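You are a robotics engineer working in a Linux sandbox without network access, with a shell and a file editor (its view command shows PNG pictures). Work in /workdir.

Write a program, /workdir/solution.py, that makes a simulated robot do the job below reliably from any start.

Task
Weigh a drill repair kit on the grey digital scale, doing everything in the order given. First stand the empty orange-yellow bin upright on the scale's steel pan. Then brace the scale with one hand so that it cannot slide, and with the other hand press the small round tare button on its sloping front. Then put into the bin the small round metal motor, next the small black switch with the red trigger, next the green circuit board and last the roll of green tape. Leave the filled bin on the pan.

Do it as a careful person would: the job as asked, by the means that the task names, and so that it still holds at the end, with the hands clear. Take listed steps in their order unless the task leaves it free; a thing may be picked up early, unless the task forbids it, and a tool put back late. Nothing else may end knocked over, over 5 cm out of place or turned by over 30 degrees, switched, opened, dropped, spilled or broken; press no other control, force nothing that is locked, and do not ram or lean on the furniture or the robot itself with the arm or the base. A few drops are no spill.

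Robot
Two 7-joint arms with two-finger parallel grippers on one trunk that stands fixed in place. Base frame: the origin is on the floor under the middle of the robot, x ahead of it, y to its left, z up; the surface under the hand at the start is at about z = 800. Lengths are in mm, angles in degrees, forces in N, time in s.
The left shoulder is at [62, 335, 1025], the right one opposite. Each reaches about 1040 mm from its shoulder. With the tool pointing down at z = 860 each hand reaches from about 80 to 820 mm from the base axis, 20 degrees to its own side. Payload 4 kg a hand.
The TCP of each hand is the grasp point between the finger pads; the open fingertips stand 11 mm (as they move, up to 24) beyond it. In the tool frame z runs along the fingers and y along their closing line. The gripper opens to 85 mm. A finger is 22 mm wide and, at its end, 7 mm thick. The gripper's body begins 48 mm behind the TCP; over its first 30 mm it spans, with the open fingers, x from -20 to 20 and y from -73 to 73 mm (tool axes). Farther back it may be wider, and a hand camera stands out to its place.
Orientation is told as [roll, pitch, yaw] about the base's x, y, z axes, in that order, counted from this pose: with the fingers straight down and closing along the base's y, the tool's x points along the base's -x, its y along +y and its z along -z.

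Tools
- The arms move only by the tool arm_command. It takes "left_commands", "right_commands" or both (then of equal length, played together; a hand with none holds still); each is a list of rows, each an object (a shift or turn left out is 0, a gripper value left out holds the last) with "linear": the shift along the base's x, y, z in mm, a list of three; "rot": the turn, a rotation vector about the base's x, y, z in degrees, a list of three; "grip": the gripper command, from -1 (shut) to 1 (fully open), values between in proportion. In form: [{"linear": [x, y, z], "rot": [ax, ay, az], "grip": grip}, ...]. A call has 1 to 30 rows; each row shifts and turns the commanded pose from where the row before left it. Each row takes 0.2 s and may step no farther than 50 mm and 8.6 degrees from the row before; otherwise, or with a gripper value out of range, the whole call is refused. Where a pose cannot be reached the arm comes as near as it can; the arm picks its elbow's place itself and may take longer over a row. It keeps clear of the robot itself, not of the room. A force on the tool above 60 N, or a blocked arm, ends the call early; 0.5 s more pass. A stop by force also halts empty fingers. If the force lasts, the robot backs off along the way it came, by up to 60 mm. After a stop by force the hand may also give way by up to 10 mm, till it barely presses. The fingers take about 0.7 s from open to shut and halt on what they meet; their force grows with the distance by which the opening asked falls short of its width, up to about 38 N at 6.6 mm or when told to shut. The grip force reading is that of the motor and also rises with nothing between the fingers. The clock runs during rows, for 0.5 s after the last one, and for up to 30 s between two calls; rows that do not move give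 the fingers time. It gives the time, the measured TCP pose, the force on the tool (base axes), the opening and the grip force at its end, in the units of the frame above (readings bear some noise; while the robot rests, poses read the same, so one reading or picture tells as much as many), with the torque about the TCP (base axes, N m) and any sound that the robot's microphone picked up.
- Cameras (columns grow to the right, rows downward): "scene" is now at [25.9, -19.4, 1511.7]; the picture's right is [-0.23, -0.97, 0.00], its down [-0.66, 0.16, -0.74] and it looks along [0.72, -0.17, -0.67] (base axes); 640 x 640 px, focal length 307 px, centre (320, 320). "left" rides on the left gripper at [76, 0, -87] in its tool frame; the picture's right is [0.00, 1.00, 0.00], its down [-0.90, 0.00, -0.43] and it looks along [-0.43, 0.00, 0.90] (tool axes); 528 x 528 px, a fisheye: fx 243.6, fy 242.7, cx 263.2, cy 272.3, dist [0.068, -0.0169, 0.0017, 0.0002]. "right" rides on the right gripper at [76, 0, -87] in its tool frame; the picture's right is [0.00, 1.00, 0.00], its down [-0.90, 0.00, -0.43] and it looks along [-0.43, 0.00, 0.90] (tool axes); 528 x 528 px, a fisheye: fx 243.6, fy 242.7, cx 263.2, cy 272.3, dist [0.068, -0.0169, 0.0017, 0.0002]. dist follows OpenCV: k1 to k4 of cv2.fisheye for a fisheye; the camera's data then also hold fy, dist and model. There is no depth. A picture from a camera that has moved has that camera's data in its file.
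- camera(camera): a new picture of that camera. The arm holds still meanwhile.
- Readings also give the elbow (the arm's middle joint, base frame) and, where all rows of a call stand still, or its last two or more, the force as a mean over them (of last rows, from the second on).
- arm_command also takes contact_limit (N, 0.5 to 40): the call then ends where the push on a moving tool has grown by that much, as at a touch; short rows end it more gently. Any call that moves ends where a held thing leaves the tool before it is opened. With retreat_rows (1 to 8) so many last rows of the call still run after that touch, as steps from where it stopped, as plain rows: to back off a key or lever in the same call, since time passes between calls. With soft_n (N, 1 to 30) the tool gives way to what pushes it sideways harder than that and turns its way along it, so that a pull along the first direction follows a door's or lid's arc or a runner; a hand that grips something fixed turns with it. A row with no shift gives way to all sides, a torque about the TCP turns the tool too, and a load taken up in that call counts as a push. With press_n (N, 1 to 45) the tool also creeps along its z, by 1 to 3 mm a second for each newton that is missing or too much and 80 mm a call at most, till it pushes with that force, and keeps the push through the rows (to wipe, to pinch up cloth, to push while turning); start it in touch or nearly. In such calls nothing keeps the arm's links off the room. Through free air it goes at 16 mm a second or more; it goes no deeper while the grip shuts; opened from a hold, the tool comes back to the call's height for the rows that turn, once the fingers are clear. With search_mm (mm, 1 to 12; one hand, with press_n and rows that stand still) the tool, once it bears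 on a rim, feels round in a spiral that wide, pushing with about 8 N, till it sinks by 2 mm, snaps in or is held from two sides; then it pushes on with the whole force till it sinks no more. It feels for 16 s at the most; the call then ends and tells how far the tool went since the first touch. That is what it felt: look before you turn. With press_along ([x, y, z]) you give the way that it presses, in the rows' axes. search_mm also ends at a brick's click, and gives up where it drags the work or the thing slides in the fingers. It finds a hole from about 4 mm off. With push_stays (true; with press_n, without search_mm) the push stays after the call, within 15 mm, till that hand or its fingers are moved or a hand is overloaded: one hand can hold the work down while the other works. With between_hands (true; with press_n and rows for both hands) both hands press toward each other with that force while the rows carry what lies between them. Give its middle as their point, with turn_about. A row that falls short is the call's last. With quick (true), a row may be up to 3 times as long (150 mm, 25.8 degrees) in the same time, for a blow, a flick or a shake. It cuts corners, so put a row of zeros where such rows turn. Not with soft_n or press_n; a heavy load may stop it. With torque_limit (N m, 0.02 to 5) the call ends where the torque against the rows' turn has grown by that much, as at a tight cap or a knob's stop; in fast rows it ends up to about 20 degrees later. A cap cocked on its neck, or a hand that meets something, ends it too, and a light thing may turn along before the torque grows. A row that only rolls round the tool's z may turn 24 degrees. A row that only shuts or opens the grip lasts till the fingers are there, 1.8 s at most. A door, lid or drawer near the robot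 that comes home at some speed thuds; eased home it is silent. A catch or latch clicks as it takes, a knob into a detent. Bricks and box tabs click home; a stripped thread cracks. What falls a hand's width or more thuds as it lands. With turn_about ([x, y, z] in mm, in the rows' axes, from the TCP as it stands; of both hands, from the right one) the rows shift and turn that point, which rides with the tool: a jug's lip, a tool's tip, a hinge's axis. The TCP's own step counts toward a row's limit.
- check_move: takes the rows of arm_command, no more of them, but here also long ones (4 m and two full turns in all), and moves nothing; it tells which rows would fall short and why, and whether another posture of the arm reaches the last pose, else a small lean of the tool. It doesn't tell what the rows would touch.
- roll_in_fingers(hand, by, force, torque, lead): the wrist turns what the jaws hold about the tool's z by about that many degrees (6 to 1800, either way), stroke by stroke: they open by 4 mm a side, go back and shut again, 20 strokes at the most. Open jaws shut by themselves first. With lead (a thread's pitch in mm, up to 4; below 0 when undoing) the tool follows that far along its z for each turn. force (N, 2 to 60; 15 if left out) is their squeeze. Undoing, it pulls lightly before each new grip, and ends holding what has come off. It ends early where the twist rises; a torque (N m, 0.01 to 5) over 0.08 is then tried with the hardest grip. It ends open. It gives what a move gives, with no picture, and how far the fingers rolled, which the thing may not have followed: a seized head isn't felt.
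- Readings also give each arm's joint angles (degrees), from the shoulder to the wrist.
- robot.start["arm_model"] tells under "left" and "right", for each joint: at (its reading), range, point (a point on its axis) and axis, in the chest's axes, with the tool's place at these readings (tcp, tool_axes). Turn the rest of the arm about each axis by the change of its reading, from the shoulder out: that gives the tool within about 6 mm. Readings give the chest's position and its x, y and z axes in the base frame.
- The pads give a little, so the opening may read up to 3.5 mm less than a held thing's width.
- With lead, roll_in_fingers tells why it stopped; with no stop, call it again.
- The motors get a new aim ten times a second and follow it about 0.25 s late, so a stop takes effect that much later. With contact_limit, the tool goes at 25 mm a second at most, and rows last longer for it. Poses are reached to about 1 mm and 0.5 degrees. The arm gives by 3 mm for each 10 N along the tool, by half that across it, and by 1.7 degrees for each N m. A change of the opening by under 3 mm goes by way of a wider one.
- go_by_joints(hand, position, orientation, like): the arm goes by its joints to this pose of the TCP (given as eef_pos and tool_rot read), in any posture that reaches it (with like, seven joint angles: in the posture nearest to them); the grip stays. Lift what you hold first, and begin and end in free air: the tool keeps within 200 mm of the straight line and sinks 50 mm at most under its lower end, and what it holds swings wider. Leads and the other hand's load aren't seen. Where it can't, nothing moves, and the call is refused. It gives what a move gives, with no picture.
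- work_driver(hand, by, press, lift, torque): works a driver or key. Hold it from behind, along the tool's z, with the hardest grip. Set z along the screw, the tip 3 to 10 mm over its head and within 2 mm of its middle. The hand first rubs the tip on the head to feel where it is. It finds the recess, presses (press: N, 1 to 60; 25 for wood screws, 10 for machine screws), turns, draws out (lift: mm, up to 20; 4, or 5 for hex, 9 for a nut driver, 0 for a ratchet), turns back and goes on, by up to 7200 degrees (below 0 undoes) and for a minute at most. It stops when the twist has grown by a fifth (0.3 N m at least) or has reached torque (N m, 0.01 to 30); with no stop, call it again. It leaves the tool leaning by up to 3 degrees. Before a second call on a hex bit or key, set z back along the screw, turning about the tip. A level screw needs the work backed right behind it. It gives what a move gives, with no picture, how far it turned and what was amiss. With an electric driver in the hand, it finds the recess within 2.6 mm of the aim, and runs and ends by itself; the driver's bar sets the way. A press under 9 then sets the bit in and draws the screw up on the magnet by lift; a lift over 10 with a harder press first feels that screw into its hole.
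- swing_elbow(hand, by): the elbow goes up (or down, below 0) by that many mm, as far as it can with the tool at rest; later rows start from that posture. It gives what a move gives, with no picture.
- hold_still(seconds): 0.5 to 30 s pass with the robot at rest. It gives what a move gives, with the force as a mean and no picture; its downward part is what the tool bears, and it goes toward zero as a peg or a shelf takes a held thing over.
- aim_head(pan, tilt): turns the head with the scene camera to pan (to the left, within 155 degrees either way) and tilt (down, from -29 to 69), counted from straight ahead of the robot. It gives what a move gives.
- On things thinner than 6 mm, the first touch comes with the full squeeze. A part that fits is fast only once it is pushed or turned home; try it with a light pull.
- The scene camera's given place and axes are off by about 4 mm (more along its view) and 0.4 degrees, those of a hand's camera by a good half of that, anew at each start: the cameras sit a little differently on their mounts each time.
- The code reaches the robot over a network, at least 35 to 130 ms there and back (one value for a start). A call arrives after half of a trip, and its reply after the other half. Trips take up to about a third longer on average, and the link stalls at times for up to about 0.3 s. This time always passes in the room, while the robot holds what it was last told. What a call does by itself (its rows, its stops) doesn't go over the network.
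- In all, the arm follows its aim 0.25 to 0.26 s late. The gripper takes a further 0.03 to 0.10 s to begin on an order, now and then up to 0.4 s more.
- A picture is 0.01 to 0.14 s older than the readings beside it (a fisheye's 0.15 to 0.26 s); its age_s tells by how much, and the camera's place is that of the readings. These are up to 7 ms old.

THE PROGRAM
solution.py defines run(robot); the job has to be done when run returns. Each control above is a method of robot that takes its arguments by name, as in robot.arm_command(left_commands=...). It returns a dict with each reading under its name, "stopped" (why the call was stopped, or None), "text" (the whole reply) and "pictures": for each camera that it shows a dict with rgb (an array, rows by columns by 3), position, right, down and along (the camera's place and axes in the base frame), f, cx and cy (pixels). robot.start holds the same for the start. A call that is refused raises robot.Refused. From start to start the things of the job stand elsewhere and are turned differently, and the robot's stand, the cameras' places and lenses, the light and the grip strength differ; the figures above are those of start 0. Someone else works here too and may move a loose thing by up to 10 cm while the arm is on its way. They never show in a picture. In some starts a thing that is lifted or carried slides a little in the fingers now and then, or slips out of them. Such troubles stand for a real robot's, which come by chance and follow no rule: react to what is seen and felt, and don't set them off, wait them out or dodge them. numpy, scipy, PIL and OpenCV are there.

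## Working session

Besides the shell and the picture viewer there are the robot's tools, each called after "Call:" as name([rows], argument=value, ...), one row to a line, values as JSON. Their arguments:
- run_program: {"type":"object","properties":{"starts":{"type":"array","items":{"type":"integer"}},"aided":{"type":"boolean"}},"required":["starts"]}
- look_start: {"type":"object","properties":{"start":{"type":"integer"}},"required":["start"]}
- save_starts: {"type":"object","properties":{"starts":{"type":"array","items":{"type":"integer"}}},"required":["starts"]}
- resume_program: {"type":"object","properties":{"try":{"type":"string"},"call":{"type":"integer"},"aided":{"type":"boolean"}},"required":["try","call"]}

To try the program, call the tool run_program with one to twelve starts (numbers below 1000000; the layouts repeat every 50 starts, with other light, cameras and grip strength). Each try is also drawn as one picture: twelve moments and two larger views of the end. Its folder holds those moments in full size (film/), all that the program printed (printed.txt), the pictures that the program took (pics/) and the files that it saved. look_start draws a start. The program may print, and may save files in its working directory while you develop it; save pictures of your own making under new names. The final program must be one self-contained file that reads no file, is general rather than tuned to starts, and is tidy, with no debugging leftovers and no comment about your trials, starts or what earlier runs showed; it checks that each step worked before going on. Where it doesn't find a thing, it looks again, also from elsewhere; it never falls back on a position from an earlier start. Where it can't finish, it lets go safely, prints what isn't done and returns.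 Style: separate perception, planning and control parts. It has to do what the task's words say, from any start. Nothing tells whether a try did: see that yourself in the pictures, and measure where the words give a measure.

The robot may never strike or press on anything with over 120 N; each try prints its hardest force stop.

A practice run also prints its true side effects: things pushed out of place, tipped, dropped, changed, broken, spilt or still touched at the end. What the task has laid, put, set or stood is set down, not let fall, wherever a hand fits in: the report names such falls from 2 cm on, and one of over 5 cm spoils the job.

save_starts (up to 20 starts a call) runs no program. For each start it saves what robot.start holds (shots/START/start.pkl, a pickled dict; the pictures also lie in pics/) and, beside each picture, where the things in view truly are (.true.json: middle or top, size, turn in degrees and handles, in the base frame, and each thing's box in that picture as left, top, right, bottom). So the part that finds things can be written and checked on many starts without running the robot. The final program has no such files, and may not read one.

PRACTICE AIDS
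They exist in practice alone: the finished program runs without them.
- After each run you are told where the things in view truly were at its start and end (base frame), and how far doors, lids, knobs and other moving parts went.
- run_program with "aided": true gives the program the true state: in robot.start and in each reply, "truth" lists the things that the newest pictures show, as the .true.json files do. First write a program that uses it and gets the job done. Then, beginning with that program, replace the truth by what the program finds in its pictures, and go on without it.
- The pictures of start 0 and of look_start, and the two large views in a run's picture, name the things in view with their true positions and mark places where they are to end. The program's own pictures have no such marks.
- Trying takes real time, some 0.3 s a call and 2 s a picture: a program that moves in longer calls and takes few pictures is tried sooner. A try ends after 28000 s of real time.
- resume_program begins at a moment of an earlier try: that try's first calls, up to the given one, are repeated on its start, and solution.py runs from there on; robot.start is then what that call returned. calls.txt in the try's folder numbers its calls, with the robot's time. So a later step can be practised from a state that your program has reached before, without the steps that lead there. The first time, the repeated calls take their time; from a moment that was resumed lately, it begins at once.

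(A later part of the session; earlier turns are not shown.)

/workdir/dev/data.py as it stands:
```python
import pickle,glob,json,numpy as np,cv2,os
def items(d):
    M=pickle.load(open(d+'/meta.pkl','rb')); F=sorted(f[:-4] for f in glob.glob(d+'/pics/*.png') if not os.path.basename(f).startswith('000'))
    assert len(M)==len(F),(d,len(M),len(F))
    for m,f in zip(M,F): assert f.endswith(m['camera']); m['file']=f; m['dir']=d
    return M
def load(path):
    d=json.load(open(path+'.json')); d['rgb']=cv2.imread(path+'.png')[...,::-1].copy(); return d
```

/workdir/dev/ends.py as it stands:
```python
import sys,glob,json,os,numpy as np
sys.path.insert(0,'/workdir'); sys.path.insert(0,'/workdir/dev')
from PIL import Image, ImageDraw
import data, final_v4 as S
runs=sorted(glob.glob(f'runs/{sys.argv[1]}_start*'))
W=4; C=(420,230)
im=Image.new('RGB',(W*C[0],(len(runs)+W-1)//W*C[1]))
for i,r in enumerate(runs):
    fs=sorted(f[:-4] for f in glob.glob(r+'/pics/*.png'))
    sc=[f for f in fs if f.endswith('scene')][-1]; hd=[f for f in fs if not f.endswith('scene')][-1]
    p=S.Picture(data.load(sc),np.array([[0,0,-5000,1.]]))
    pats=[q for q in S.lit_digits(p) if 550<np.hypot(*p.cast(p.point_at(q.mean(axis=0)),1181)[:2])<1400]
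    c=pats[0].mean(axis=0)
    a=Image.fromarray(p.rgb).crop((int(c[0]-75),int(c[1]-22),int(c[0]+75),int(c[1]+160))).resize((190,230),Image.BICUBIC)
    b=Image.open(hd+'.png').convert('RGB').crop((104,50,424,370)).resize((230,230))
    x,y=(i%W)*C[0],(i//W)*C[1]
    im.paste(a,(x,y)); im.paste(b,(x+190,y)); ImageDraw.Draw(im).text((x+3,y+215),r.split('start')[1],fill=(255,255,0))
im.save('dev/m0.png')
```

View /workdir/dev/m0.png

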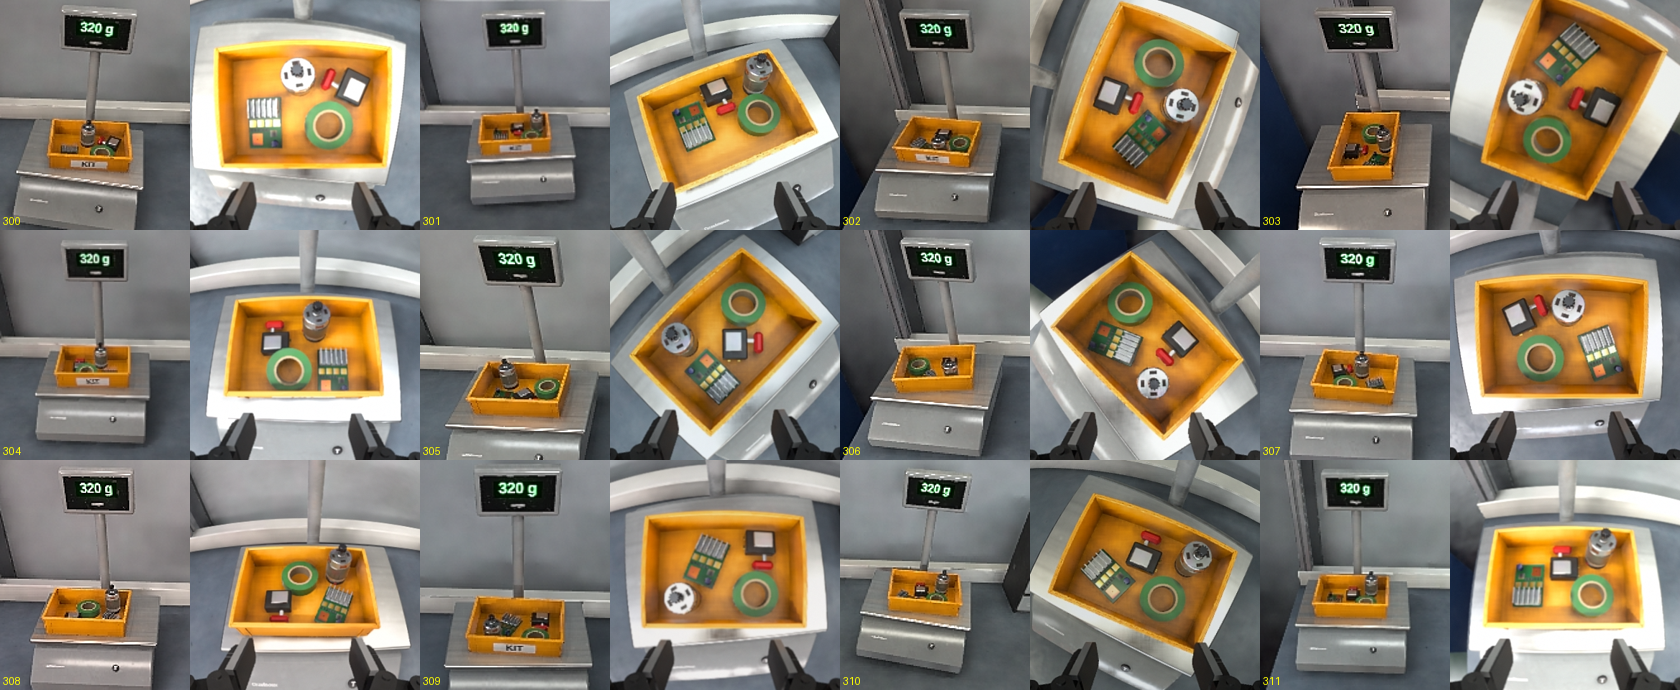

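Call:
run_program(starts=[412,413,415,418,421,424,427,432,434,440,441,446], aided=false)

```text
start 412: the program ran to its end; ended at 249 s after 108 calls; force stops 0; side effects: none; picture: runs/034_start412/film.png
truly, at the start (base frame, mm): parts bin middle [425.0, -332.0, 825.0], turned 75.0 degrees; counting scale pan top [750.0, 102.0, 905.0], turned -90.0 degrees; counting scale middle [730.0, 102.0, 1010.0], turned -90.0 degrees; counting scale tare button middle [586.0, 42.0, 864.0], slid to -0.0 (shut 0.0, open 2.0); drill motor middle [407.0, 66.0, 828.0], turned 149.0 degrees; trigger switch middle [450.0, 239.0, 809.0], turned 9.0 degrees; controller board middle [319.0, -85.0, 809.0], turned 84.0 degrees; insulating tape middle [462.0, -114.0, 809.0], turned -108.0 degrees; motor pinion middle [407.0, 66.0, 872.0], slid to 0.0 (shut 0.0, open 6.0); switch trigger middle [482.0, 247.0, 809.0], slid to -0.0 (shut 0.0, open 7.0)
truly, at the end (base frame, mm): parts bin middle [739.0, 118.0, 930.0], turned 85.0 degrees; counting scale pan top [750.0, 102.0, 905.0], turned -90.0 degrees; counting scale middle [730.0, 102.0, 1010.0], turned -90.0 degrees; counting scale tare button middle [586.0, 42.0, 864.0], slid to -0.0 (shut 0.0, open 2.0); drill motor middle [764.0, 67.0, 936.0], turned -155.0 degrees; trigger switch middle [696.0, 75.0, 917.0], turned -5.0 degrees; controller board middle [716.0, 145.0, 917.0], turned 107.0 degrees; insulating tape middle [771.0, 169.0, 917.0], turned 22.0 degrees
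truly, parts that move: counting scale tare button slides from 0 (shut) to 2 (open) mm: -0 at the start, -0 to 2 on the way, -0 at the end; motor pinion slides from 0 (shut) to 6 (open) mm: 0 at the start, 0 to 0 on the way, 0 at the end; switch trigger slides from 0 (shut) to 7 (open) mm: -0 at the start, -0 to -0 on the way, -0 at the end; crib counter first drawer slides from 0 (shut) to 320 (open) mm: 0 at the start, 0 to 0 on the way, 0 at the end; top left small parts cabinet drawer slides from 0 (shut) to 125 (open) mm: 0 at the start, 0 to 0 on the way, 0 at the end; second left small parts cabinet drawer slides from 0 (shut) to 125 (open) mm: 0 at the start, 0 to 0 on the way, 0 at the end; third left small parts cabinet drawer slides from 0 (shut) to 125 (open) mm: 0 at the start, 0 to 0 on the way, 0 at the end
The bin stands on the tared scale with the motor, the switch, the board and the tape in it.

start 413: the program ran to its end; ended at 295 s after 116 calls; force stops 0; side effects: none; picture: runs/034_start413/film.png
truly, at the start (base frame, mm): parts bin middle [620.0, -407.0, 825.0], turned -131.0 degrees; counting scale pan top [796.0, 48.0, 905.0], turned -93.0 degrees; counting scale middle [776.0, 49.0, 1010.0], turned -93.0 degrees; counting scale tare button middle [630.0, -4.0, 864.0], slid to -0.0 (shut 0.0, open 2.0); drill motor middle [550.0, 274.0, 828.0], turned -149.0 degrees; trigger switch middle [355.0, 122.0, 809.0], turned 97.0 degrees; controller board middle [369.0, -278.0, 809.0], turned -97.0 degrees; insulating tape middle [472.0, -108.0, 809.0], turned 169.0 degrees; motor pinion middle [550.0, 274.0, 872.0], slid to 0.0 (shut 0.0, open 6.0); switch trigger middle [348.0, 154.0, 809.0], slid to -0.0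 (shut 0.0, open 7.0)
truly, at the end (base frame, mm): parts bin middle [763.0, 52.0, 930.0], turned -92.0 degrees; counting scale pan top [796.0, 48.0, 905.0], turned -93.0 degrees; counting scale middle [776.0, 49.0, 1010.0], turned -93.0 degrees; counting scale tare button middle [630.0, -4.0, 864.0], slid to -0.0 (shut 0.0, open 2.0); drill motor middle [806.0, 101.0, 936.0], turned 170.0 degrees; trigger switch middle [785.0, 42.0, 917.0], turned -2.0 degrees; controller board middle [755.0, -8.0, 917.0], turned -24.0 degrees; insulating tape middle [731.0, 87.0, 917.0], turned -89.0 degrees
truly, parts that move: counting scale tare button slides from 0 (shut) to 2 (open) mm: -0 at the start, -0 to 2 on the way, -0 at the end; motor pinion slides from 0 (shut) to 6 (open) mm: 0 at the start, 0 to 0 on the way, 0 at the end; switch trigger slides from 0 (shut) to 7 (open) mm: -0 at the start, -0 to -0 on the way, -0 at the end; crib counter first drawer slides from 0 (shut) to 320 (open) mm: 0 at the start, 0 to 0 on the way, 0 at the end; second left small parts cabinet drawer slides from 0 (shut) to 125 (open) mm: 0 at the start, 0 to 0 on the way, 0 at the end; third left small parts cabinet drawer slides from 0 (shut) to 125 (open) mm: 0 at the start, 0 to 0 on the way, 0 at the end; top left small parts cabinet drawer slides from 0 (shut) to 125 (open) mm: 0 at the start, 0 to 0 on the way, 0 at the end; bottom left small parts cabinet drawer slides from 0 (shut) to 125 (open) mm: 0 at the start, 0 to 0 on the way, 0 at the end
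The bin stands on the tared scale with the motor, the switch, the board and the tape in it.

start 415: the program ran to its end; ended at 273 s after 114 calls; force stops 0; side effects: none; picture: runs/034_start415/film.png
truly, at the start (base frame, mm): parts bin middle [532.0, -433.0, 825.0], turned 48.0 degrees; counting scale pan top [886.0, 126.0, 905.0], turned -88.0 degrees; counting scale middle [866.0, 125.0, 1010.0], turned -88.0 degrees; counting scale tare button middle [725.0, 60.0, 864.0], slid to -0.0 (shut 0.0, open 2.0); drill motor middle [611.0, 285.0, 828.0], turned 110.0 degrees; trigger switch middle [427.0, 27.0, 809.0], turned 126.0 degrees; controller board middle [624.0, -92.0, 809.0], turned -1.0 degrees; insulating tape middle [600.0, 92.0, 809.0], turned 162.0 degrees; motor pinion middle [611.0, 285.0, 872.0], slid to 0.0 (shut 0.0, open 6.0); switch trigger middle [405.0, 52.0, 809.0], slid to -0.0 (shut 0.0, open 7.0); crib counter first drawer middle [538.0, -100.0, 696.0], slid to 0.0 (shut 0.0, open 320.0)
truly, at the end (base frame, mm): parts bin middle [876.0, 138.0, 930.0], turned 86.0 degrees; counting scale pan top [886.0, 126.0, 905.0], turned -88.0 degrees; counting scale middle [866.0, 125.0, 1010.0], turned -88.0 degrees; counting scale tare button middle [725.0, 60.0, 864.0], slid to -0.0 (shut 0.0, open 2.0); drill motor middle [903.0, 193.0, 936.0], turned 57.0 degrees; trigger switch middle [892.0, 135.0, 917.0], turned 19.0 degrees; controller board middle [874.0, 85.0, 917.0], turned -27.0 degrees; insulating tape middle [847.0, 181.0, 917.0], turned 108.0 degrees
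truly, parts that move: counting scale tare button slides from 0 (shut) to 2 (open) mm: -0 at the start, -0 to 2 on the way, -0 at the end; motor pinion slides from 0 (shut) to 6 (open) mm: 0 at the start, 0 to 0 on the way, 0 at the end; switch trigger slides from 0 (shut) to 7 (open) mm: -0 at the start, -0 to -0 on the way, -0 at the end; crib counter first drawer slides from 0 (shut) to 320 (open) mm: 0 at the start, 0 to 0 on the way, 0 at the end; third left small parts cabinet drawer slides from 0 (shut) to 125 (open) mm: 0 at the start, 0 to 0 on the way, 0 at the end; second left small parts cabinet drawer slides from 0 (shut) to 125 (open) mm: 0 at the start, 0 to 0 on the way, 0 at the end; bottom left small parts cabinet drawer slides from 0 (shut) to 125 (open) mm: 0 at the start, 0 to 0 on the way, 0 at the end; top left small parts cabinet drawer slides from 0 (shut) to 125 (open) mm: 0 at the start, 0 to 0 on the way, 0 at the end
Trying again because the tape is not where it was seen.
The bin stands on the tared scale with the motor, the switch, the board and the tape in it.

start 418: the program ran to its end; ended at 405 s after 158 calls; force stops 0; side effects: none; picture: runs/034_start418/film.png
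truly, at the start (base frame, mm): parts bin middle [497.0, -344.0, 825.0], turned 5.0 degrees; counting scale pan top [824.0, 66.0, 905.0], turned -84.0 degrees; counting scale middle [804.0, 64.0, 1010.0], turned -84.0 degrees; counting scale tare button middle [667.0, -10.0, 864.0], slid to -0.0 (shut 0.0, open 2.0); drill motor middle [318.0, 192.0, 828.0], turned -179.0 degrees; trigger switch middle [291.0, 381.0, 809.0], turned -86.0 degrees; controller board middle [578.0, -169.0, 809.0], turned 94.0 degrees; insulating tape middle [477.0, 155.0, 809.0], turned -77.0 degrees; motor pinion middle [318.0, 192.0, 872.0], slid to 0.0 (shut 0.0, open 6.0); switch trigger middle [296.0, 348.0, 810.0], slid to -0.0 (shut 0.0, open 7.0); crib counter first drawer middle [438.0, 100.0, 696.0], slid to 0.0 (shut 0.0, open 320.0)
truly, at the end (base frame, mm): parts bin middle [826.0, 77.0, 930.0], turned 83.0 degrees; counting scale pan top [824.0, 66.0, 905.0], turned -84.0 degrees; counting scale middle [804.0, 64.0, 1010.0], turned -84.0 degrees; counting scale tare button middle [668.0, -10.0, 864.0], slid to -0.0 (shut 0.0, open 2.0); drill motor middle [791.0, 26.0, 927.0], turned 60.0 degrees; trigger switch middle [873.0, 123.0, 917.0], turned 174.0 degrees; controller board middle [853.0, 56.0, 917.0], turned 172.0 degrees; insulating tape middle [800.0, 112.0, 917.0], turned -11.0 degrees
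truly, parts that move: counting scale tare button slides from 0 (shut) to 2 (open) mm: -0 at the start, -0 to 2 on the way, -0 at the end; motor pinion slides from 0 (shut) to 6 (open) mm: 0 at the start, 0 to 0 on the way, 0 at the end; switch trigger slides from 0 (shut) to 7 (open) mm: -0 at the start, -0 to -0 on the way, -0 at the end; crib counter first drawer slides from 0 (shut) to 320 (open) mm: 0 at the start, 0 to 0 on the way, 0 at the end; top left small parts cabinet drawer slides from 0 (shut) to 125 (open) mm: 0 at the start, 0 to 0 on the way, 0 at the end; second left small parts cabinet drawer slides from 0 (shut) to 125 (open) mm: 0 at the start, 0 to 0 on the way, 0 at the end; third left small parts cabinet drawer slides from 0 (shut) to 125 (open) mm: 0 at the start, 0 to 0 on the way, 0 at the end; third second small parts cabinet drawer slides from 0 (shut) to 125 (open) mm: 0 at the start, 0 to 0 on the way, 0 at the end
Trying again because the bin has slipped out of the fingers.
Trying again because the motor has slipped out of the fingers.
Trying again because the switch has slipped out of the fingers.
Trying again because the switch has slipped out of the fingers.
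The bin stands on the tared scale with the motor, the switch, the board and the tape in it.

start 421: the program ran to its end; ended at 301 s after 121 calls; force stops 0; side effects: none; picture: runs/034_start421/film.png
truly, at the start (base frame, mm): parts bin middle [652.0, -304.0, 825.0], turned 174.0 degrees; counting scale pan top [866.0, 252.0, 905.0], turned -104.0 degrees; counting scale middle [847.0, 256.0, 1010.0], turned -104.0 degrees; counting scale tare button middle [693.0, 232.0, 864.0], slid to -0.0 (shut 0.0, open 2.0); drill motor middle [530.0, 326.0, 828.0], turned 119.0 degrees; trigger switch middle [383.0, 221.0, 809.0], turned 173.0 degrees; controller board middle [536.0, 87.0, 809.0], turned 46.0 degrees; insulating tape middle [361.0, 91.0, 810.0], turned 116.0 degrees; motor pinion middle [530.0, 326.0, 872.0], slid to 0.0 (shut 0.0, open 6.0); switch trigger middle [350.0, 222.0, 809.0], slid to -0.0 (shut 0.0, open 7.0)
truly, at the end (base frame, mm): parts bin middle [846.0, 259.0, 930.0], turned -104.0 degrees; counting scale pan top [866.0, 252.0, 905.0], turned -104.0 degrees; counting scale middle [847.0, 256.0, 1010.0], turned -104.0 degrees; counting scale tare button middle [693.0, 232.0, 864.0], slid to -0.0 (shut 0.0, open 2.0); drill motor middle [877.0, 194.0, 936.0], turned 40.0 degrees; trigger switch middle [840.0, 265.0, 917.0], turned 144.0 degrees; controller board middle [822.0, 215.0, 917.0], turned -14.0 degrees; insulating tape middle [884.0, 308.0, 917.0], turned -92.0 degrees
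truly, parts that move: counting scale tare button slides from 0 (shut) to 2 (open) mm: -0 at the start, -0 to 2 on the way, -0 at the end; motor pinion slides from 0 (shut) to 6 (open) mm: 0 at the start, 0 to 0 on the way, 0 at the end; switch trigger slides from 0 (shut) to 7 (open) mm: -0 at the start, -0 to -0 on the way, -0 at the end; crib counter first drawer slides from 0 (shut) to 320 (open) mm: 0 at the start, 0 to 0 on the way, 0 at the end; third left small parts cabinet drawer slides from 0 (shut) to 125 (open) mm: 0 at the start, 0 to 0 on the way, 0 at the end; second left small parts cabinet drawer slides from 0 (shut) to 125 (open) mm: 0 at the start, 0 to 0 on the way, 0 at the end; bottom left small parts cabinet drawer slides from 0 (shut) to 125 (open) mm: 0 at the start, 0 to 0 on the way, 0 at the end; top left small parts cabinet drawer slides from 0 (shut) to 125 (open) mm: 0 at the start, 0 to 0 on the way, 0 at the end
The bin stands on the tared scale with the motor, the switch, the board and the tape in it.

start 424: the program ran to its end; ended at 251 s after 105 calls; force stops 0; side effects: none; picture: runs/034_start424/film.png
truly, at the start (base frame, mm): parts bin middle [975.0, -137.0, 825.0], turned 45.0 degrees; counting scale pan top [839.0, 152.0, 905.0], turned -45.0 degrees; counting scale middle [824.0, 138.0, 1010.0], turned -45.0 degrees; counting scale tare button middle [765.0, -6.0, 864.0], slid to -0.0 (shut 0.0, open 2.0); drill motor middle [577.0, 181.0, 828.0], turned -171.0 degrees; trigger switch middle [418.0, -26.0, 809.0], turned 111.0 degrees; controller board middle [716.0, -179.0, 809.0], turned 3.0 degrees; insulating tape middle [587.0, -195.0, 809.0], turned -100.0 degrees; motor pinion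 middle [577.0, 181.0, 872.0], slid to 0.0 (shut 0.0, open 6.0); switch trigger middle [403.0, 4.0, 809.0], slid to -0.0 (shut 0.0, open 7.0)
truly, at the end (base frame, mm): parts bin middle [818.0, 166.0, 930.0], turned 44.0 degrees; counting scale pan top [839.0, 152.0, 905.0], turned -45.0 degrees; counting scale middle [824.0, 138.0, 1010.0], turned -45.0 degrees; counting scale tare button middle [765.0, -6.0, 864.0], slid to -0.0 (shut 0.0, open 2.0); drill motor middle [849.0, 227.0, 936.0], turned -77.0 degrees; trigger switch middle [801.0, 118.0, 917.0], turned -46.0 degrees; controller board middle [858.0, 173.0, 917.0], turned 21.0 degrees; insulating tape middle [776.0, 171.0, 917.0], turned -58.0 degrees
truly, parts that move: counting scale tare button slides from 0 (shut) to 2 (open) mm: -0 at the start, -0 to 2 on the way, -0 at the end; motor pinion slides from 0 (shut) to 6 (open) mm: 0 at the start, 0 to 0 on the way, 0 at the end; switch trigger slides from 0 (shut) to 7 (open) mm: -0 at the start, -0 to -0 on the way, -0 at the end; crib counter first drawer slides from 0 (shut) to 320 (open) mm: 0 at the start, 0 to 0 on the way, 0 at the end; third left small parts cabinet drawer slides from 0 (shut) to 125 (open) mm: 0 at the start, 0 to 0 on the way, 0 at the end; second left small parts cabinet drawer slides from 0 (shut) to 125 (open) mm: 0 at the start, 0 to 0 on the way, 0 at the end; bottom left small parts cabinet drawer slides from 0 (shut) to 125 (open) mm: 0 at the start, 0 to 0 on the way, 0 at the end; top left small parts cabinet drawer slides from 0 (shut) to 125 (open) mm: 0 at the start, 0 to 0 on the way, 0 at the end
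The bin stands on the tared scale with the motor, the switch, the board and the tape in it.

start 427: the program ran to its end; ended at 273 s after 110 calls; force stops 0; side effects: none; picture: runs/034_start427/film.png
truly, at the start (base frame, mm): parts bin middle [821.0, -305.0, 825.0], turned 121.0 degrees; counting scale pan top [900.0, 75.0, 905.0], turned -90.0 degrees; counting scale middle [880.0, 75.0, 1010.0], turned -90.0 degrees; counting scale tare button middle [736.0, 15.0, 864.0], slid to -0.0 (shut 0.0, open 2.0); drill motor middle [644.0, 329.0, 828.0], turned -25.0 degrees; trigger switch middle [659.0, 160.0, 809.0], turned -168.0 degrees; controller board middle [575.0, -70.0, 809.0], turned 14.0 degrees; insulating tape middle [617.0, 46.0, 809.0], turned 96.0 degrees; switch trigger middle [627.0, 150.0, 809.0], slid to -0.0 (shut 0.0, open 7.0); motor pinion middle [644.0, 329.0, 872.0], slid to 0.0 (shut 0.0, open 6.0)
truly, at the end (base frame, mm): parts bin middle [878.0, 78.0, 930.0], turned 89.0 degrees; counting scale pan top [900.0, 75.0, 905.0], turned -90.0 degrees; counting scale middle [880.0, 75.0, 1010.0], turned -90.0 degrees; counting scale tare button middle [736.0, 15.0, 864.0], slid to -0.0 (shut 0.0, open 2.0); drill motor middle [912.0, 134.0, 936.0], turned -89.0 degrees; trigger switch middle [916.0, 70.0, 917.0], turned 179.0 degrees; controller board middle [871.0, 23.0, 917.0], turned -23.0 degrees; insulating tape middle [856.0, 126.0, 917.0], turned 168.0 degrees
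truly, parts that move: counting scale tare button slides from 0 (shut) to 2 (open) mm: -0 at the start, -0 to 2 on the way, -0 at the end; switch trigger slides from 0 (shut) to 7 (open) mm: -0 at the start, -0 to -0 on the way, -0 at the end; motor pinion slides from 0 (shut) to 6 (open) mm: 0 at the start, 0 to 0 on the way, 0 at the end; crib counter first drawer slides from 0 (shut) to 320 (open) mm: 0 at the start, 0 to 0 on the way, 0 at the end; third left small parts cabinet drawer slides from 0 (shut) to 125 (open) mm: 0 at the start, 0 to 0 on the way, 0 at the end; second left small parts cabinet drawer slides from 0 (shut) to 125 (open) mm: 0 at the start, 0 to 0 on the way, 0 at the end; bottom left small parts cabinet drawer slides from 0 (shut) to 125 (open) mm: 0 at the start, 0 to 0 on the way, 0 at the end; top left small parts cabinet drawer slides from 0 (shut) to 125 (open) mm: 0 at the start, 0 to 0 on the way, 0 at the end
The bin stands on the tared scale with the motor, the switch, the board and the tape in it.

start 432: the program ran to its end; ended at 273 s after 112 calls; force stops 0; side effects: none; picture: runs/034_start432/film.png
truly, at the start (base frame, mm): parts bin middle [527.0, -465.0, 825.0], turned 50.0 degrees; counting scale pan top [774.0, -14.0, 905.0], turned -95.0 degrees; counting scale middle [755.0, -12.0, 1010.0], turned -95.0 degrees; drill motor middle [484.0, 324.0, 828.0], turned 91.0 degrees; trigger switch middle [268.0, 9.0, 809.0], turned 44.0 degrees; controller board middle [344.0, -346.0, 809.0], turned -122.0 degrees; insulating tape middle [477.0, -142.0, 809.0], turned 157.0 degrees; motor pinion middle [484.0, 324.0, 872.0], slid to 0.0 (shut 0.0, open 6.0); switch trigger middle [289.0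, 34.0, 809.0], slid to -0.0 (shut 0.0, open 7.0); crib counter first drawer middle [388.0, -50.0, 696.0], slid to 0.0 (shut 0.0, open 320.0)
truly, at the end (base frame, mm): parts bin middle [744.0, -35.0, 930.0], turned 85.0 degrees; counting scale pan top [774.0, -14.0, 905.0], turned -95.0 degrees; counting scale middle [755.0, -12.0, 1010.0], turned -95.0 degrees; counting scale tare button middle [606.0, -59.0, 864.0], slid to -0.0 (shut 0.0, open 2.0); drill motor middle [783.0, -97.0, 936.0], turned -16.0 degrees; trigger switch middle [739.0, -36.0, 917.0], turned 152.0 degrees; controller board middle [726.0, -86.0, 917.0], turned -5.0 degrees; insulating tape middle [759.0, 19.0, 917.0], turned -110.0 degrees
truly, parts that move: motor pinion slides from 0 (shut) to 6 (open) mm: 0 at the start, 0 to 0 on the way, 0 at the end; switch trigger slides from 0 (shut) to 7 (open) mm: -0 at the start, -0 to -0 on the way, -0 at the end; crib counter first drawer slides from 0 (shut) to 320 (open) mm: 0 at the start, 0 to 0 on the way, 0 at the end; counting scale tare button slides from 0 (shut) to 2 (open) mm: -0 at the start, -0 to 2 on the way, -0 at the end; second second small parts cabinet drawer slides from 0 (shut) to 125 (open) mm: 0 at the start, 0 to 0 on the way, 0 at the end; third second small parts cabinet drawer slides from 0 (shut) to 125 (open) mm: 0 at the start, 0 to 0 on the way, 0 at the end; second third small parts cabinet drawer slides from 0 (shut) to 125 (open) mm: 0 at the start, 0 to 0 on the way, 0 at the end; third third small parts cabinet drawer slides from 0 (shut) to 125 (open) mm: 0 at the start, 0 to 0 on the way, 0 at the end
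The bin stands on the tared scale with the motor, the switch, the board and the tape in it.

start 434: the program ran to its end; ended at 264 s after 117 calls; force stops 0; side effects: none; picture: runs/034_start434/film.png
truly, at the start (base frame, mm): parts bin middle [525.0, -366.0, 825.0], turned 113.0 degrees; counting scale pan top [739.0, -42.0, 905.0], turned -99.0 degrees; counting scale middle [719.0, -39.0, 1010.0], turned -99.0 degrees; counting scale tare button middle [568.0, -77.0, 864.0], slid to -0.0 (shut 0.0, open 2.0); drill motor middle [352.0, 331.0, 828.0], turned -9.0 degrees; trigger switch middle [246.0, 335.0, 809.0], turned -156.0 degrees; controller board middle [358.0, -139.0, 809.0], turned 34.0 degrees; insulating tape middle [357.0, 223.0, 809.0], turned -3.0 degrees; motor pinion middle [352.0, 331.0, 872.0], slid to 0.0 (shut 0.0, open 6.0); switch trigger middle [217.0, 319.0, 810.0], slid to -0.0 (shut 0.0, open 7.0); crib counter first drawer middle [388.0, -100.0, 696.0], slid to 0.0 (shut 0.0, open 320.0)
truly, at the end (base frame, mm): parts bin middle [725.0, -52.0, 930.0], turned 80.0 degrees; counting scale pan top [739.0, -42.0, 905.0], turned -99.0 degrees; counting scale middle [719.0, -39.0, 1010.0], turned -99.0 degrees; counting scale tare button middle [568.0, -77.0, 864.0], slid to -0.0 (shut 0.0, open 2.0); drill motor middle [679.0, -89.0, 936.0], turned -87.0 degrees; trigger switch middle [707.0, -30.0, 917.0], turned -54.0 degrees; controller board middle [738.0, -110.0, 917.0], turned 171.0 degrees; insulating tape middle [759.0, 0.0, 917.0], turned -88.0 degrees
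truly, parts that move: counting scale tare button slides from 0 (shut) to 2 (open) mm: -0 at the start, -0 to 2 on the way, -0 at the end; motor pinion slides from 0 (shut) to 6 (open) mm: 0 at the start, 0 to 0 on the way, -0 at the end; switch trigger slides from 0 (shut) to 7 (open) mm: -0 at the start, -0 to -0 on the way, -0 at the end; crib counter first drawer slides from 0 (shut) to 320 (open) mm: 0 at the start, 0 to 0 on the way, 0 at the end; second left small parts cabinet drawer slides from 0 (shut) to 125 (open) mm: 0 at the start, 0 to 0 on the way, 0 at the end; third left small parts cabinet drawer slides from 0 (shut) to 125 (open) mm: 0 at the start, 0 to 0 on the way, 0 at the end; second second small parts cabinet drawer slides from 0 (shut) to 125 (open) mm: 0 at the start, 0 to 0 on the way, 0 at the end; third second small parts cabinet drawer slides from 0 (shut) to 125 (open) mm: 0 at the start, 0 to 0 on the way, 0 at the end
Trying again because the bin is not where it was seen.
The bin stands on the tared scale with the motor, the switch, the board and the tape in it.

start 440: the program ran to its end; ended at 260 s after 116 calls; force stops 0; side effects: none; picture: runs/034_start440/film.png
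truly, at the start (base frame, mm): parts bin middle [609.0, -326.0, 825.0], turned 165.0 degrees; counting scale pan top [732.0, 162.0, 905.0], turned -95.0 degrees; counting scale middle [712.0, 164.0, 1010.0], turned -95.0 degrees; counting scale tare button middle [564.0, 117.0, 864.0], slid to -0.0 (shut 0.0, open 2.0); drill motor middle [453.0, 266.0, 828.0], turned 71.0 degrees; trigger switch middle [457.0, 419.0, 809.0], turned -71.0 degrees; controller board middle [254.0, 186.0, 809.0], turned 128.0 degrees; insulating tape middle [367.0, -140.0, 809.0], turned -80.0 degrees; motor pinion middle [453.0, 266.0, 872.0], slid to 0.0 (shut 0.0, open 6.0); switch trigger middle [471.0, 389.0, 809.0], slid to -0.0 (shut 0.0, open 7.0); crib counter first drawer middle [388.0, -50.0, 696.0], slid to 0.0 (shut 0.0, open 320.0)
truly, at the end (base frame, mm): parts bin middle [719.0, 166.0, 930.0], turned -95.0 degrees; counting scale pan top [732.0, 162.0, 905.0], turned -95.0 degrees; counting scale middle [712.0, 164.0, 1010.0], turned -95.0 degrees; counting scale tare button middle [564.0, 117.0, 864.0], slid to -0.0 (shut 0.0, open 2.0); drill motor middle [742.0, 102.0, 936.0], turned -38.0 degrees; trigger switch middle [741.0, 172.0, 917.0], turned -51.0 degrees; controller board middle [711.0, 214.0, 917.0], turned 19.0 degrees; insulating tape middle [687.0, 139.0, 917.0], turned 72.0 degrees
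truly, parts that move: counting scale tare button slides from 0 (shut) to 2 (open) mm: -0 at the start, -0 to 2 on the way, -0 at the end; motor pinion slides from 0 (shut) to 6 (open) mm: 0 at the start, 0 to 0 on the way, 0 at the end; switch trigger slides from 0 (shut) to 7 (open) mm: -0 at the start, -0 to -0 on the way, -0 at the end; crib counter first drawer slides from 0 (shut) to 320 (open) mm: 0 at the start, 0 to 0 on the way, 0 at the end; second left small parts cabinet drawer slides from 0 (shut) to 125 (open) mm: 0 at the start, 0 to 0 on the way, 0 at the end; third left small parts cabinet drawer slides from 0 (shut) to 125 (open) mm: 0 at the start, 0 to 0 on the way, 0 at the end; top left small parts cabinet drawer slides from 0 (shut) to 125 (open) mm: 0 at the start, 0 to 0 on the way, 0 at the end; bottom left small parts cabinet drawer slides from 0 (shut) to 125 (open) mm: 0 at the start, 0 to 0 on the way, 0 at the end
The bin stands on the tared scale with the motor, the switch, the board and the tape in it.

start 441: the program ran to its end; ended at 248 s after 107 calls; force stops 0; side effects: none; picture: runs/034_start441/film.png
truly, at the start (base frame, mm): parts bin middle [973.0, -26.0, 825.0], turned -60.0 degrees; counting scale pan top [795.0, 236.0, 905.0], turned -45.0 degrees; counting scale middle [781.0, 222.0, 1010.0], turned -45.0 degrees; counting scale tare button middle [722.0, 78.0, 864.0], slid to -0.0 (shut 0.0, open 2.0); drill motor middle [445.0, 20.0, 828.0], turned -41.0 degrees; trigger switch middle [513.0, 46.0, 809.0], turned -63.0 degrees; controller board middle [707.0, -128.0, 809.0], turned -1.0 degrees; insulating tape middle [639.0, 37.0, 809.0], turned -57.0 degrees; motor pinion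 middle [445.0, 20.0, 872.0], slid to 0.0 (shut 0.0, open 6.0); switch trigger middle [530.0, 18.0, 809.0], slid to -0.0 (shut 0.0, open 7.0)
truly, at the end (base frame, mm): parts bin middle [767.0, 239.0, 930.0], turned -44.0 degrees; counting scale pan top [795.0, 236.0, 905.0], turned -45.0 degrees; counting scale middle [781.0, 222.0, 1010.0], turned -45.0 degrees; counting scale tare button middle [722.0, 78.0, 864.0], slid to -0.0 (shut 0.0, open 2.0); drill motor middle [804.0, 178.0, 936.0], turned -2.0 degrees; trigger switch middle [734.0, 301.0, 917.0], turned -22.0 degrees; controller board middle [808.0, 229.0, 917.0], turned -22.0 degrees; insulating tape middle [728.0, 237.0, 917.0], turned -27.0 degrees
truly, parts that move: counting scale tare button slides from 0 (shut) to 2 (open) mm: -0 at the start, -0 to 2 on the way, -0 at the end; motor pinion slides from 0 (shut) to 6 (open) mm: 0 at the start, 0 to 0 on the way, 0 at the end; switch trigger slides from 0 (shut) to 7 (open) mm: -0 at the start, -0 to -0 on the way, -0 at the end; crib counter first drawer slides from 0 (shut) to 320 (open) mm: 0 at the start, 0 to 0 on the way, 0 at the end; second left small parts cabinet drawer slides from 0 (shut) to 125 (open) mm: 0 at the start, 0 to 0 on the way, 0 at the end; third left small parts cabinet drawer slides from 0 (shut) to 125 (open) mm: 0 at the start, 0 to 0 on the way, 0 at the end; bottom left small parts cabinet drawer slides from 0 (shut) to 125 (open) mm: 0 at the start, 0 to 0 on the way, 0 at the end; third second small parts cabinet drawer slides from 0 (shut) to 125 (open) mm: 0 at the start, 0 to 0 on the way, 0 at the end
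The bin stands on the tared scale with the motor, the switch, the board and the tape in it.

start 446: the program ran to its end; ended at 288 s after 115 calls; force stops 0; side effects: none; picture: runs/034_start446/film.png
truly, at the start (base frame, mm): parts bin middle [964.0, -85.0, 825.0], turned -52.0 degrees; counting scale pan top [711.0, 279.0, 905.0], turned -45.0 degrees; counting scale middle [697.0, 265.0, 1010.0], turned -45.0 degrees; counting scale tare button middle [638.0, 121.0, 864.0], slid to -0.0 (shut 0.0, open 2.0); drill motor middle [346.0, 101.0, 828.0], turned 26.0 degrees; trigger switch middle [417.0, 139.0, 809.0], turned 35.0 degrees; controller board middle [656.0, -115.0, 809.0], turned 87.0 degrees; insulating tape middle [562.0, 11.0, 809.0], turned 168.0 degrees; motor pinion middle [346.0, 101.0, 872.0], slid to 0.0 (shut 0.0, open 6.0); switch trigger middle [442.0, 160.0, 809.0], slid to -0.0 (shut 0.0, open 7.0)
truly, at the end (base frame, mm): parts bin middle [701.0, 284.0, 930.0], turned -30.0 degrees; counting scale pan top [711.0, 279.0, 905.0], turned -45.0 degrees; counting scale middle [697.0, 265.0, 1010.0], turned -45.0 degrees; counting scale tare button middle [638.0, 121.0, 864.0], slid to -0.0 (shut 0.0, open 2.0); drill motor middle [723.0, 318.0, 936.0], turned 173.0 degrees; trigger switch middle [676.0, 255.0, 917.0], turned 61.0 degrees; controller board middle [658.0, 322.0, 917.0], turned -142.0 degrees; insulating tape middle [745.0, 242.0, 917.0], turned 114.0 degrees
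truly, parts that move: counting scale tare button slides from 0 (shut) to 2 (open) mm: -0 at the start, -0 to 2 on the way, -0 at the end; motor pinion slides from 0 (shut) to 6 (open) mm: 0 at the start, 0 to 0 on the way, 0 at the end; switch trigger slides from 0 (shut) to 7 (open) mm: -0 at the start, -0 to -0 on the way, -0 at the end; crib counter first drawer slides from 0 (shut) to 320 (open) mm: 0 at the start, 0 to 0 on the way, 0 at the end; third left small parts cabinet drawer slides from 0 (shut) to 125 (open) mm: 0 at the start, 0 to 0 on the way, 0 at the end; second left small parts cabinet drawer slides from 0 (shut) to 125 (open) mm: 0 at the start, 0 to 0 on the way, 0 at the end; bottom left small parts cabinet drawer slides from 0 (shut) to 125 (open) mm: 0 at the start, 0 to 0 on the way, 0 at the end; top left small parts cabinet drawer slides from 0 (shut) to 125 (open) mm: 0 at the start, 0 to 0 on the way, 0 at the end
Trying again because the fingers have missed the motor.
The bin stands on the tared scale with the motor, the switch, the board and the tape in it.
```

```bash
cd /workdir; python dev/ends.py 034; cmp solution.py dev/final_v4.py && echo same; for d in runs/033_* runs/034_*; do cmp -s $d/solution.py solution.py || echo differs $d; done; grep -c "slipped" runs/033_*/printed.txt runs/034_*/printed.txt | grep -v ":0"
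```

```text
same
runs/033_start301/printed.txt:1
runs/033_start305/printed.txt:1
runs/033_start306/printed.txt:1
runs/034_start418/printed.txt:4
```

View /workdir/dev/m0.png

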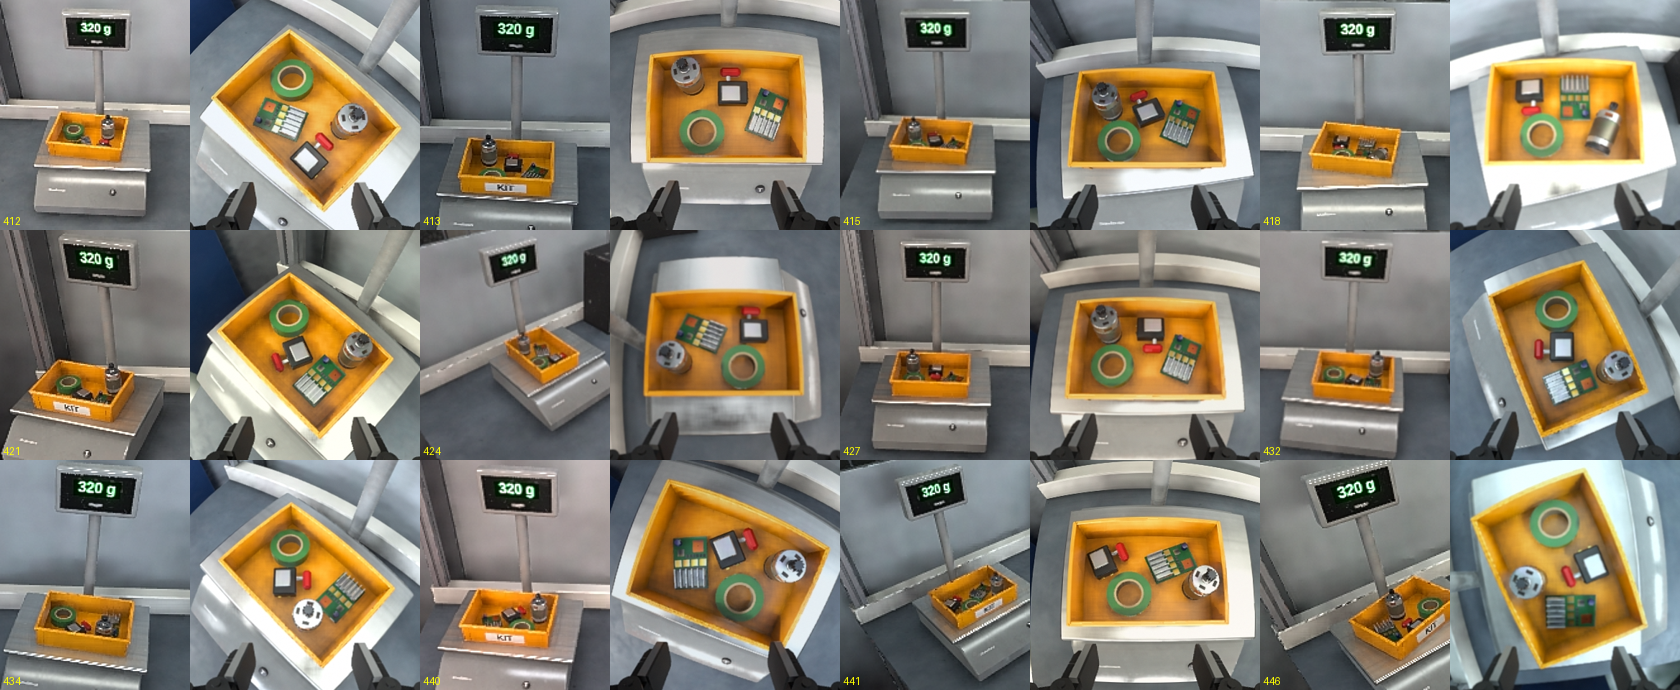

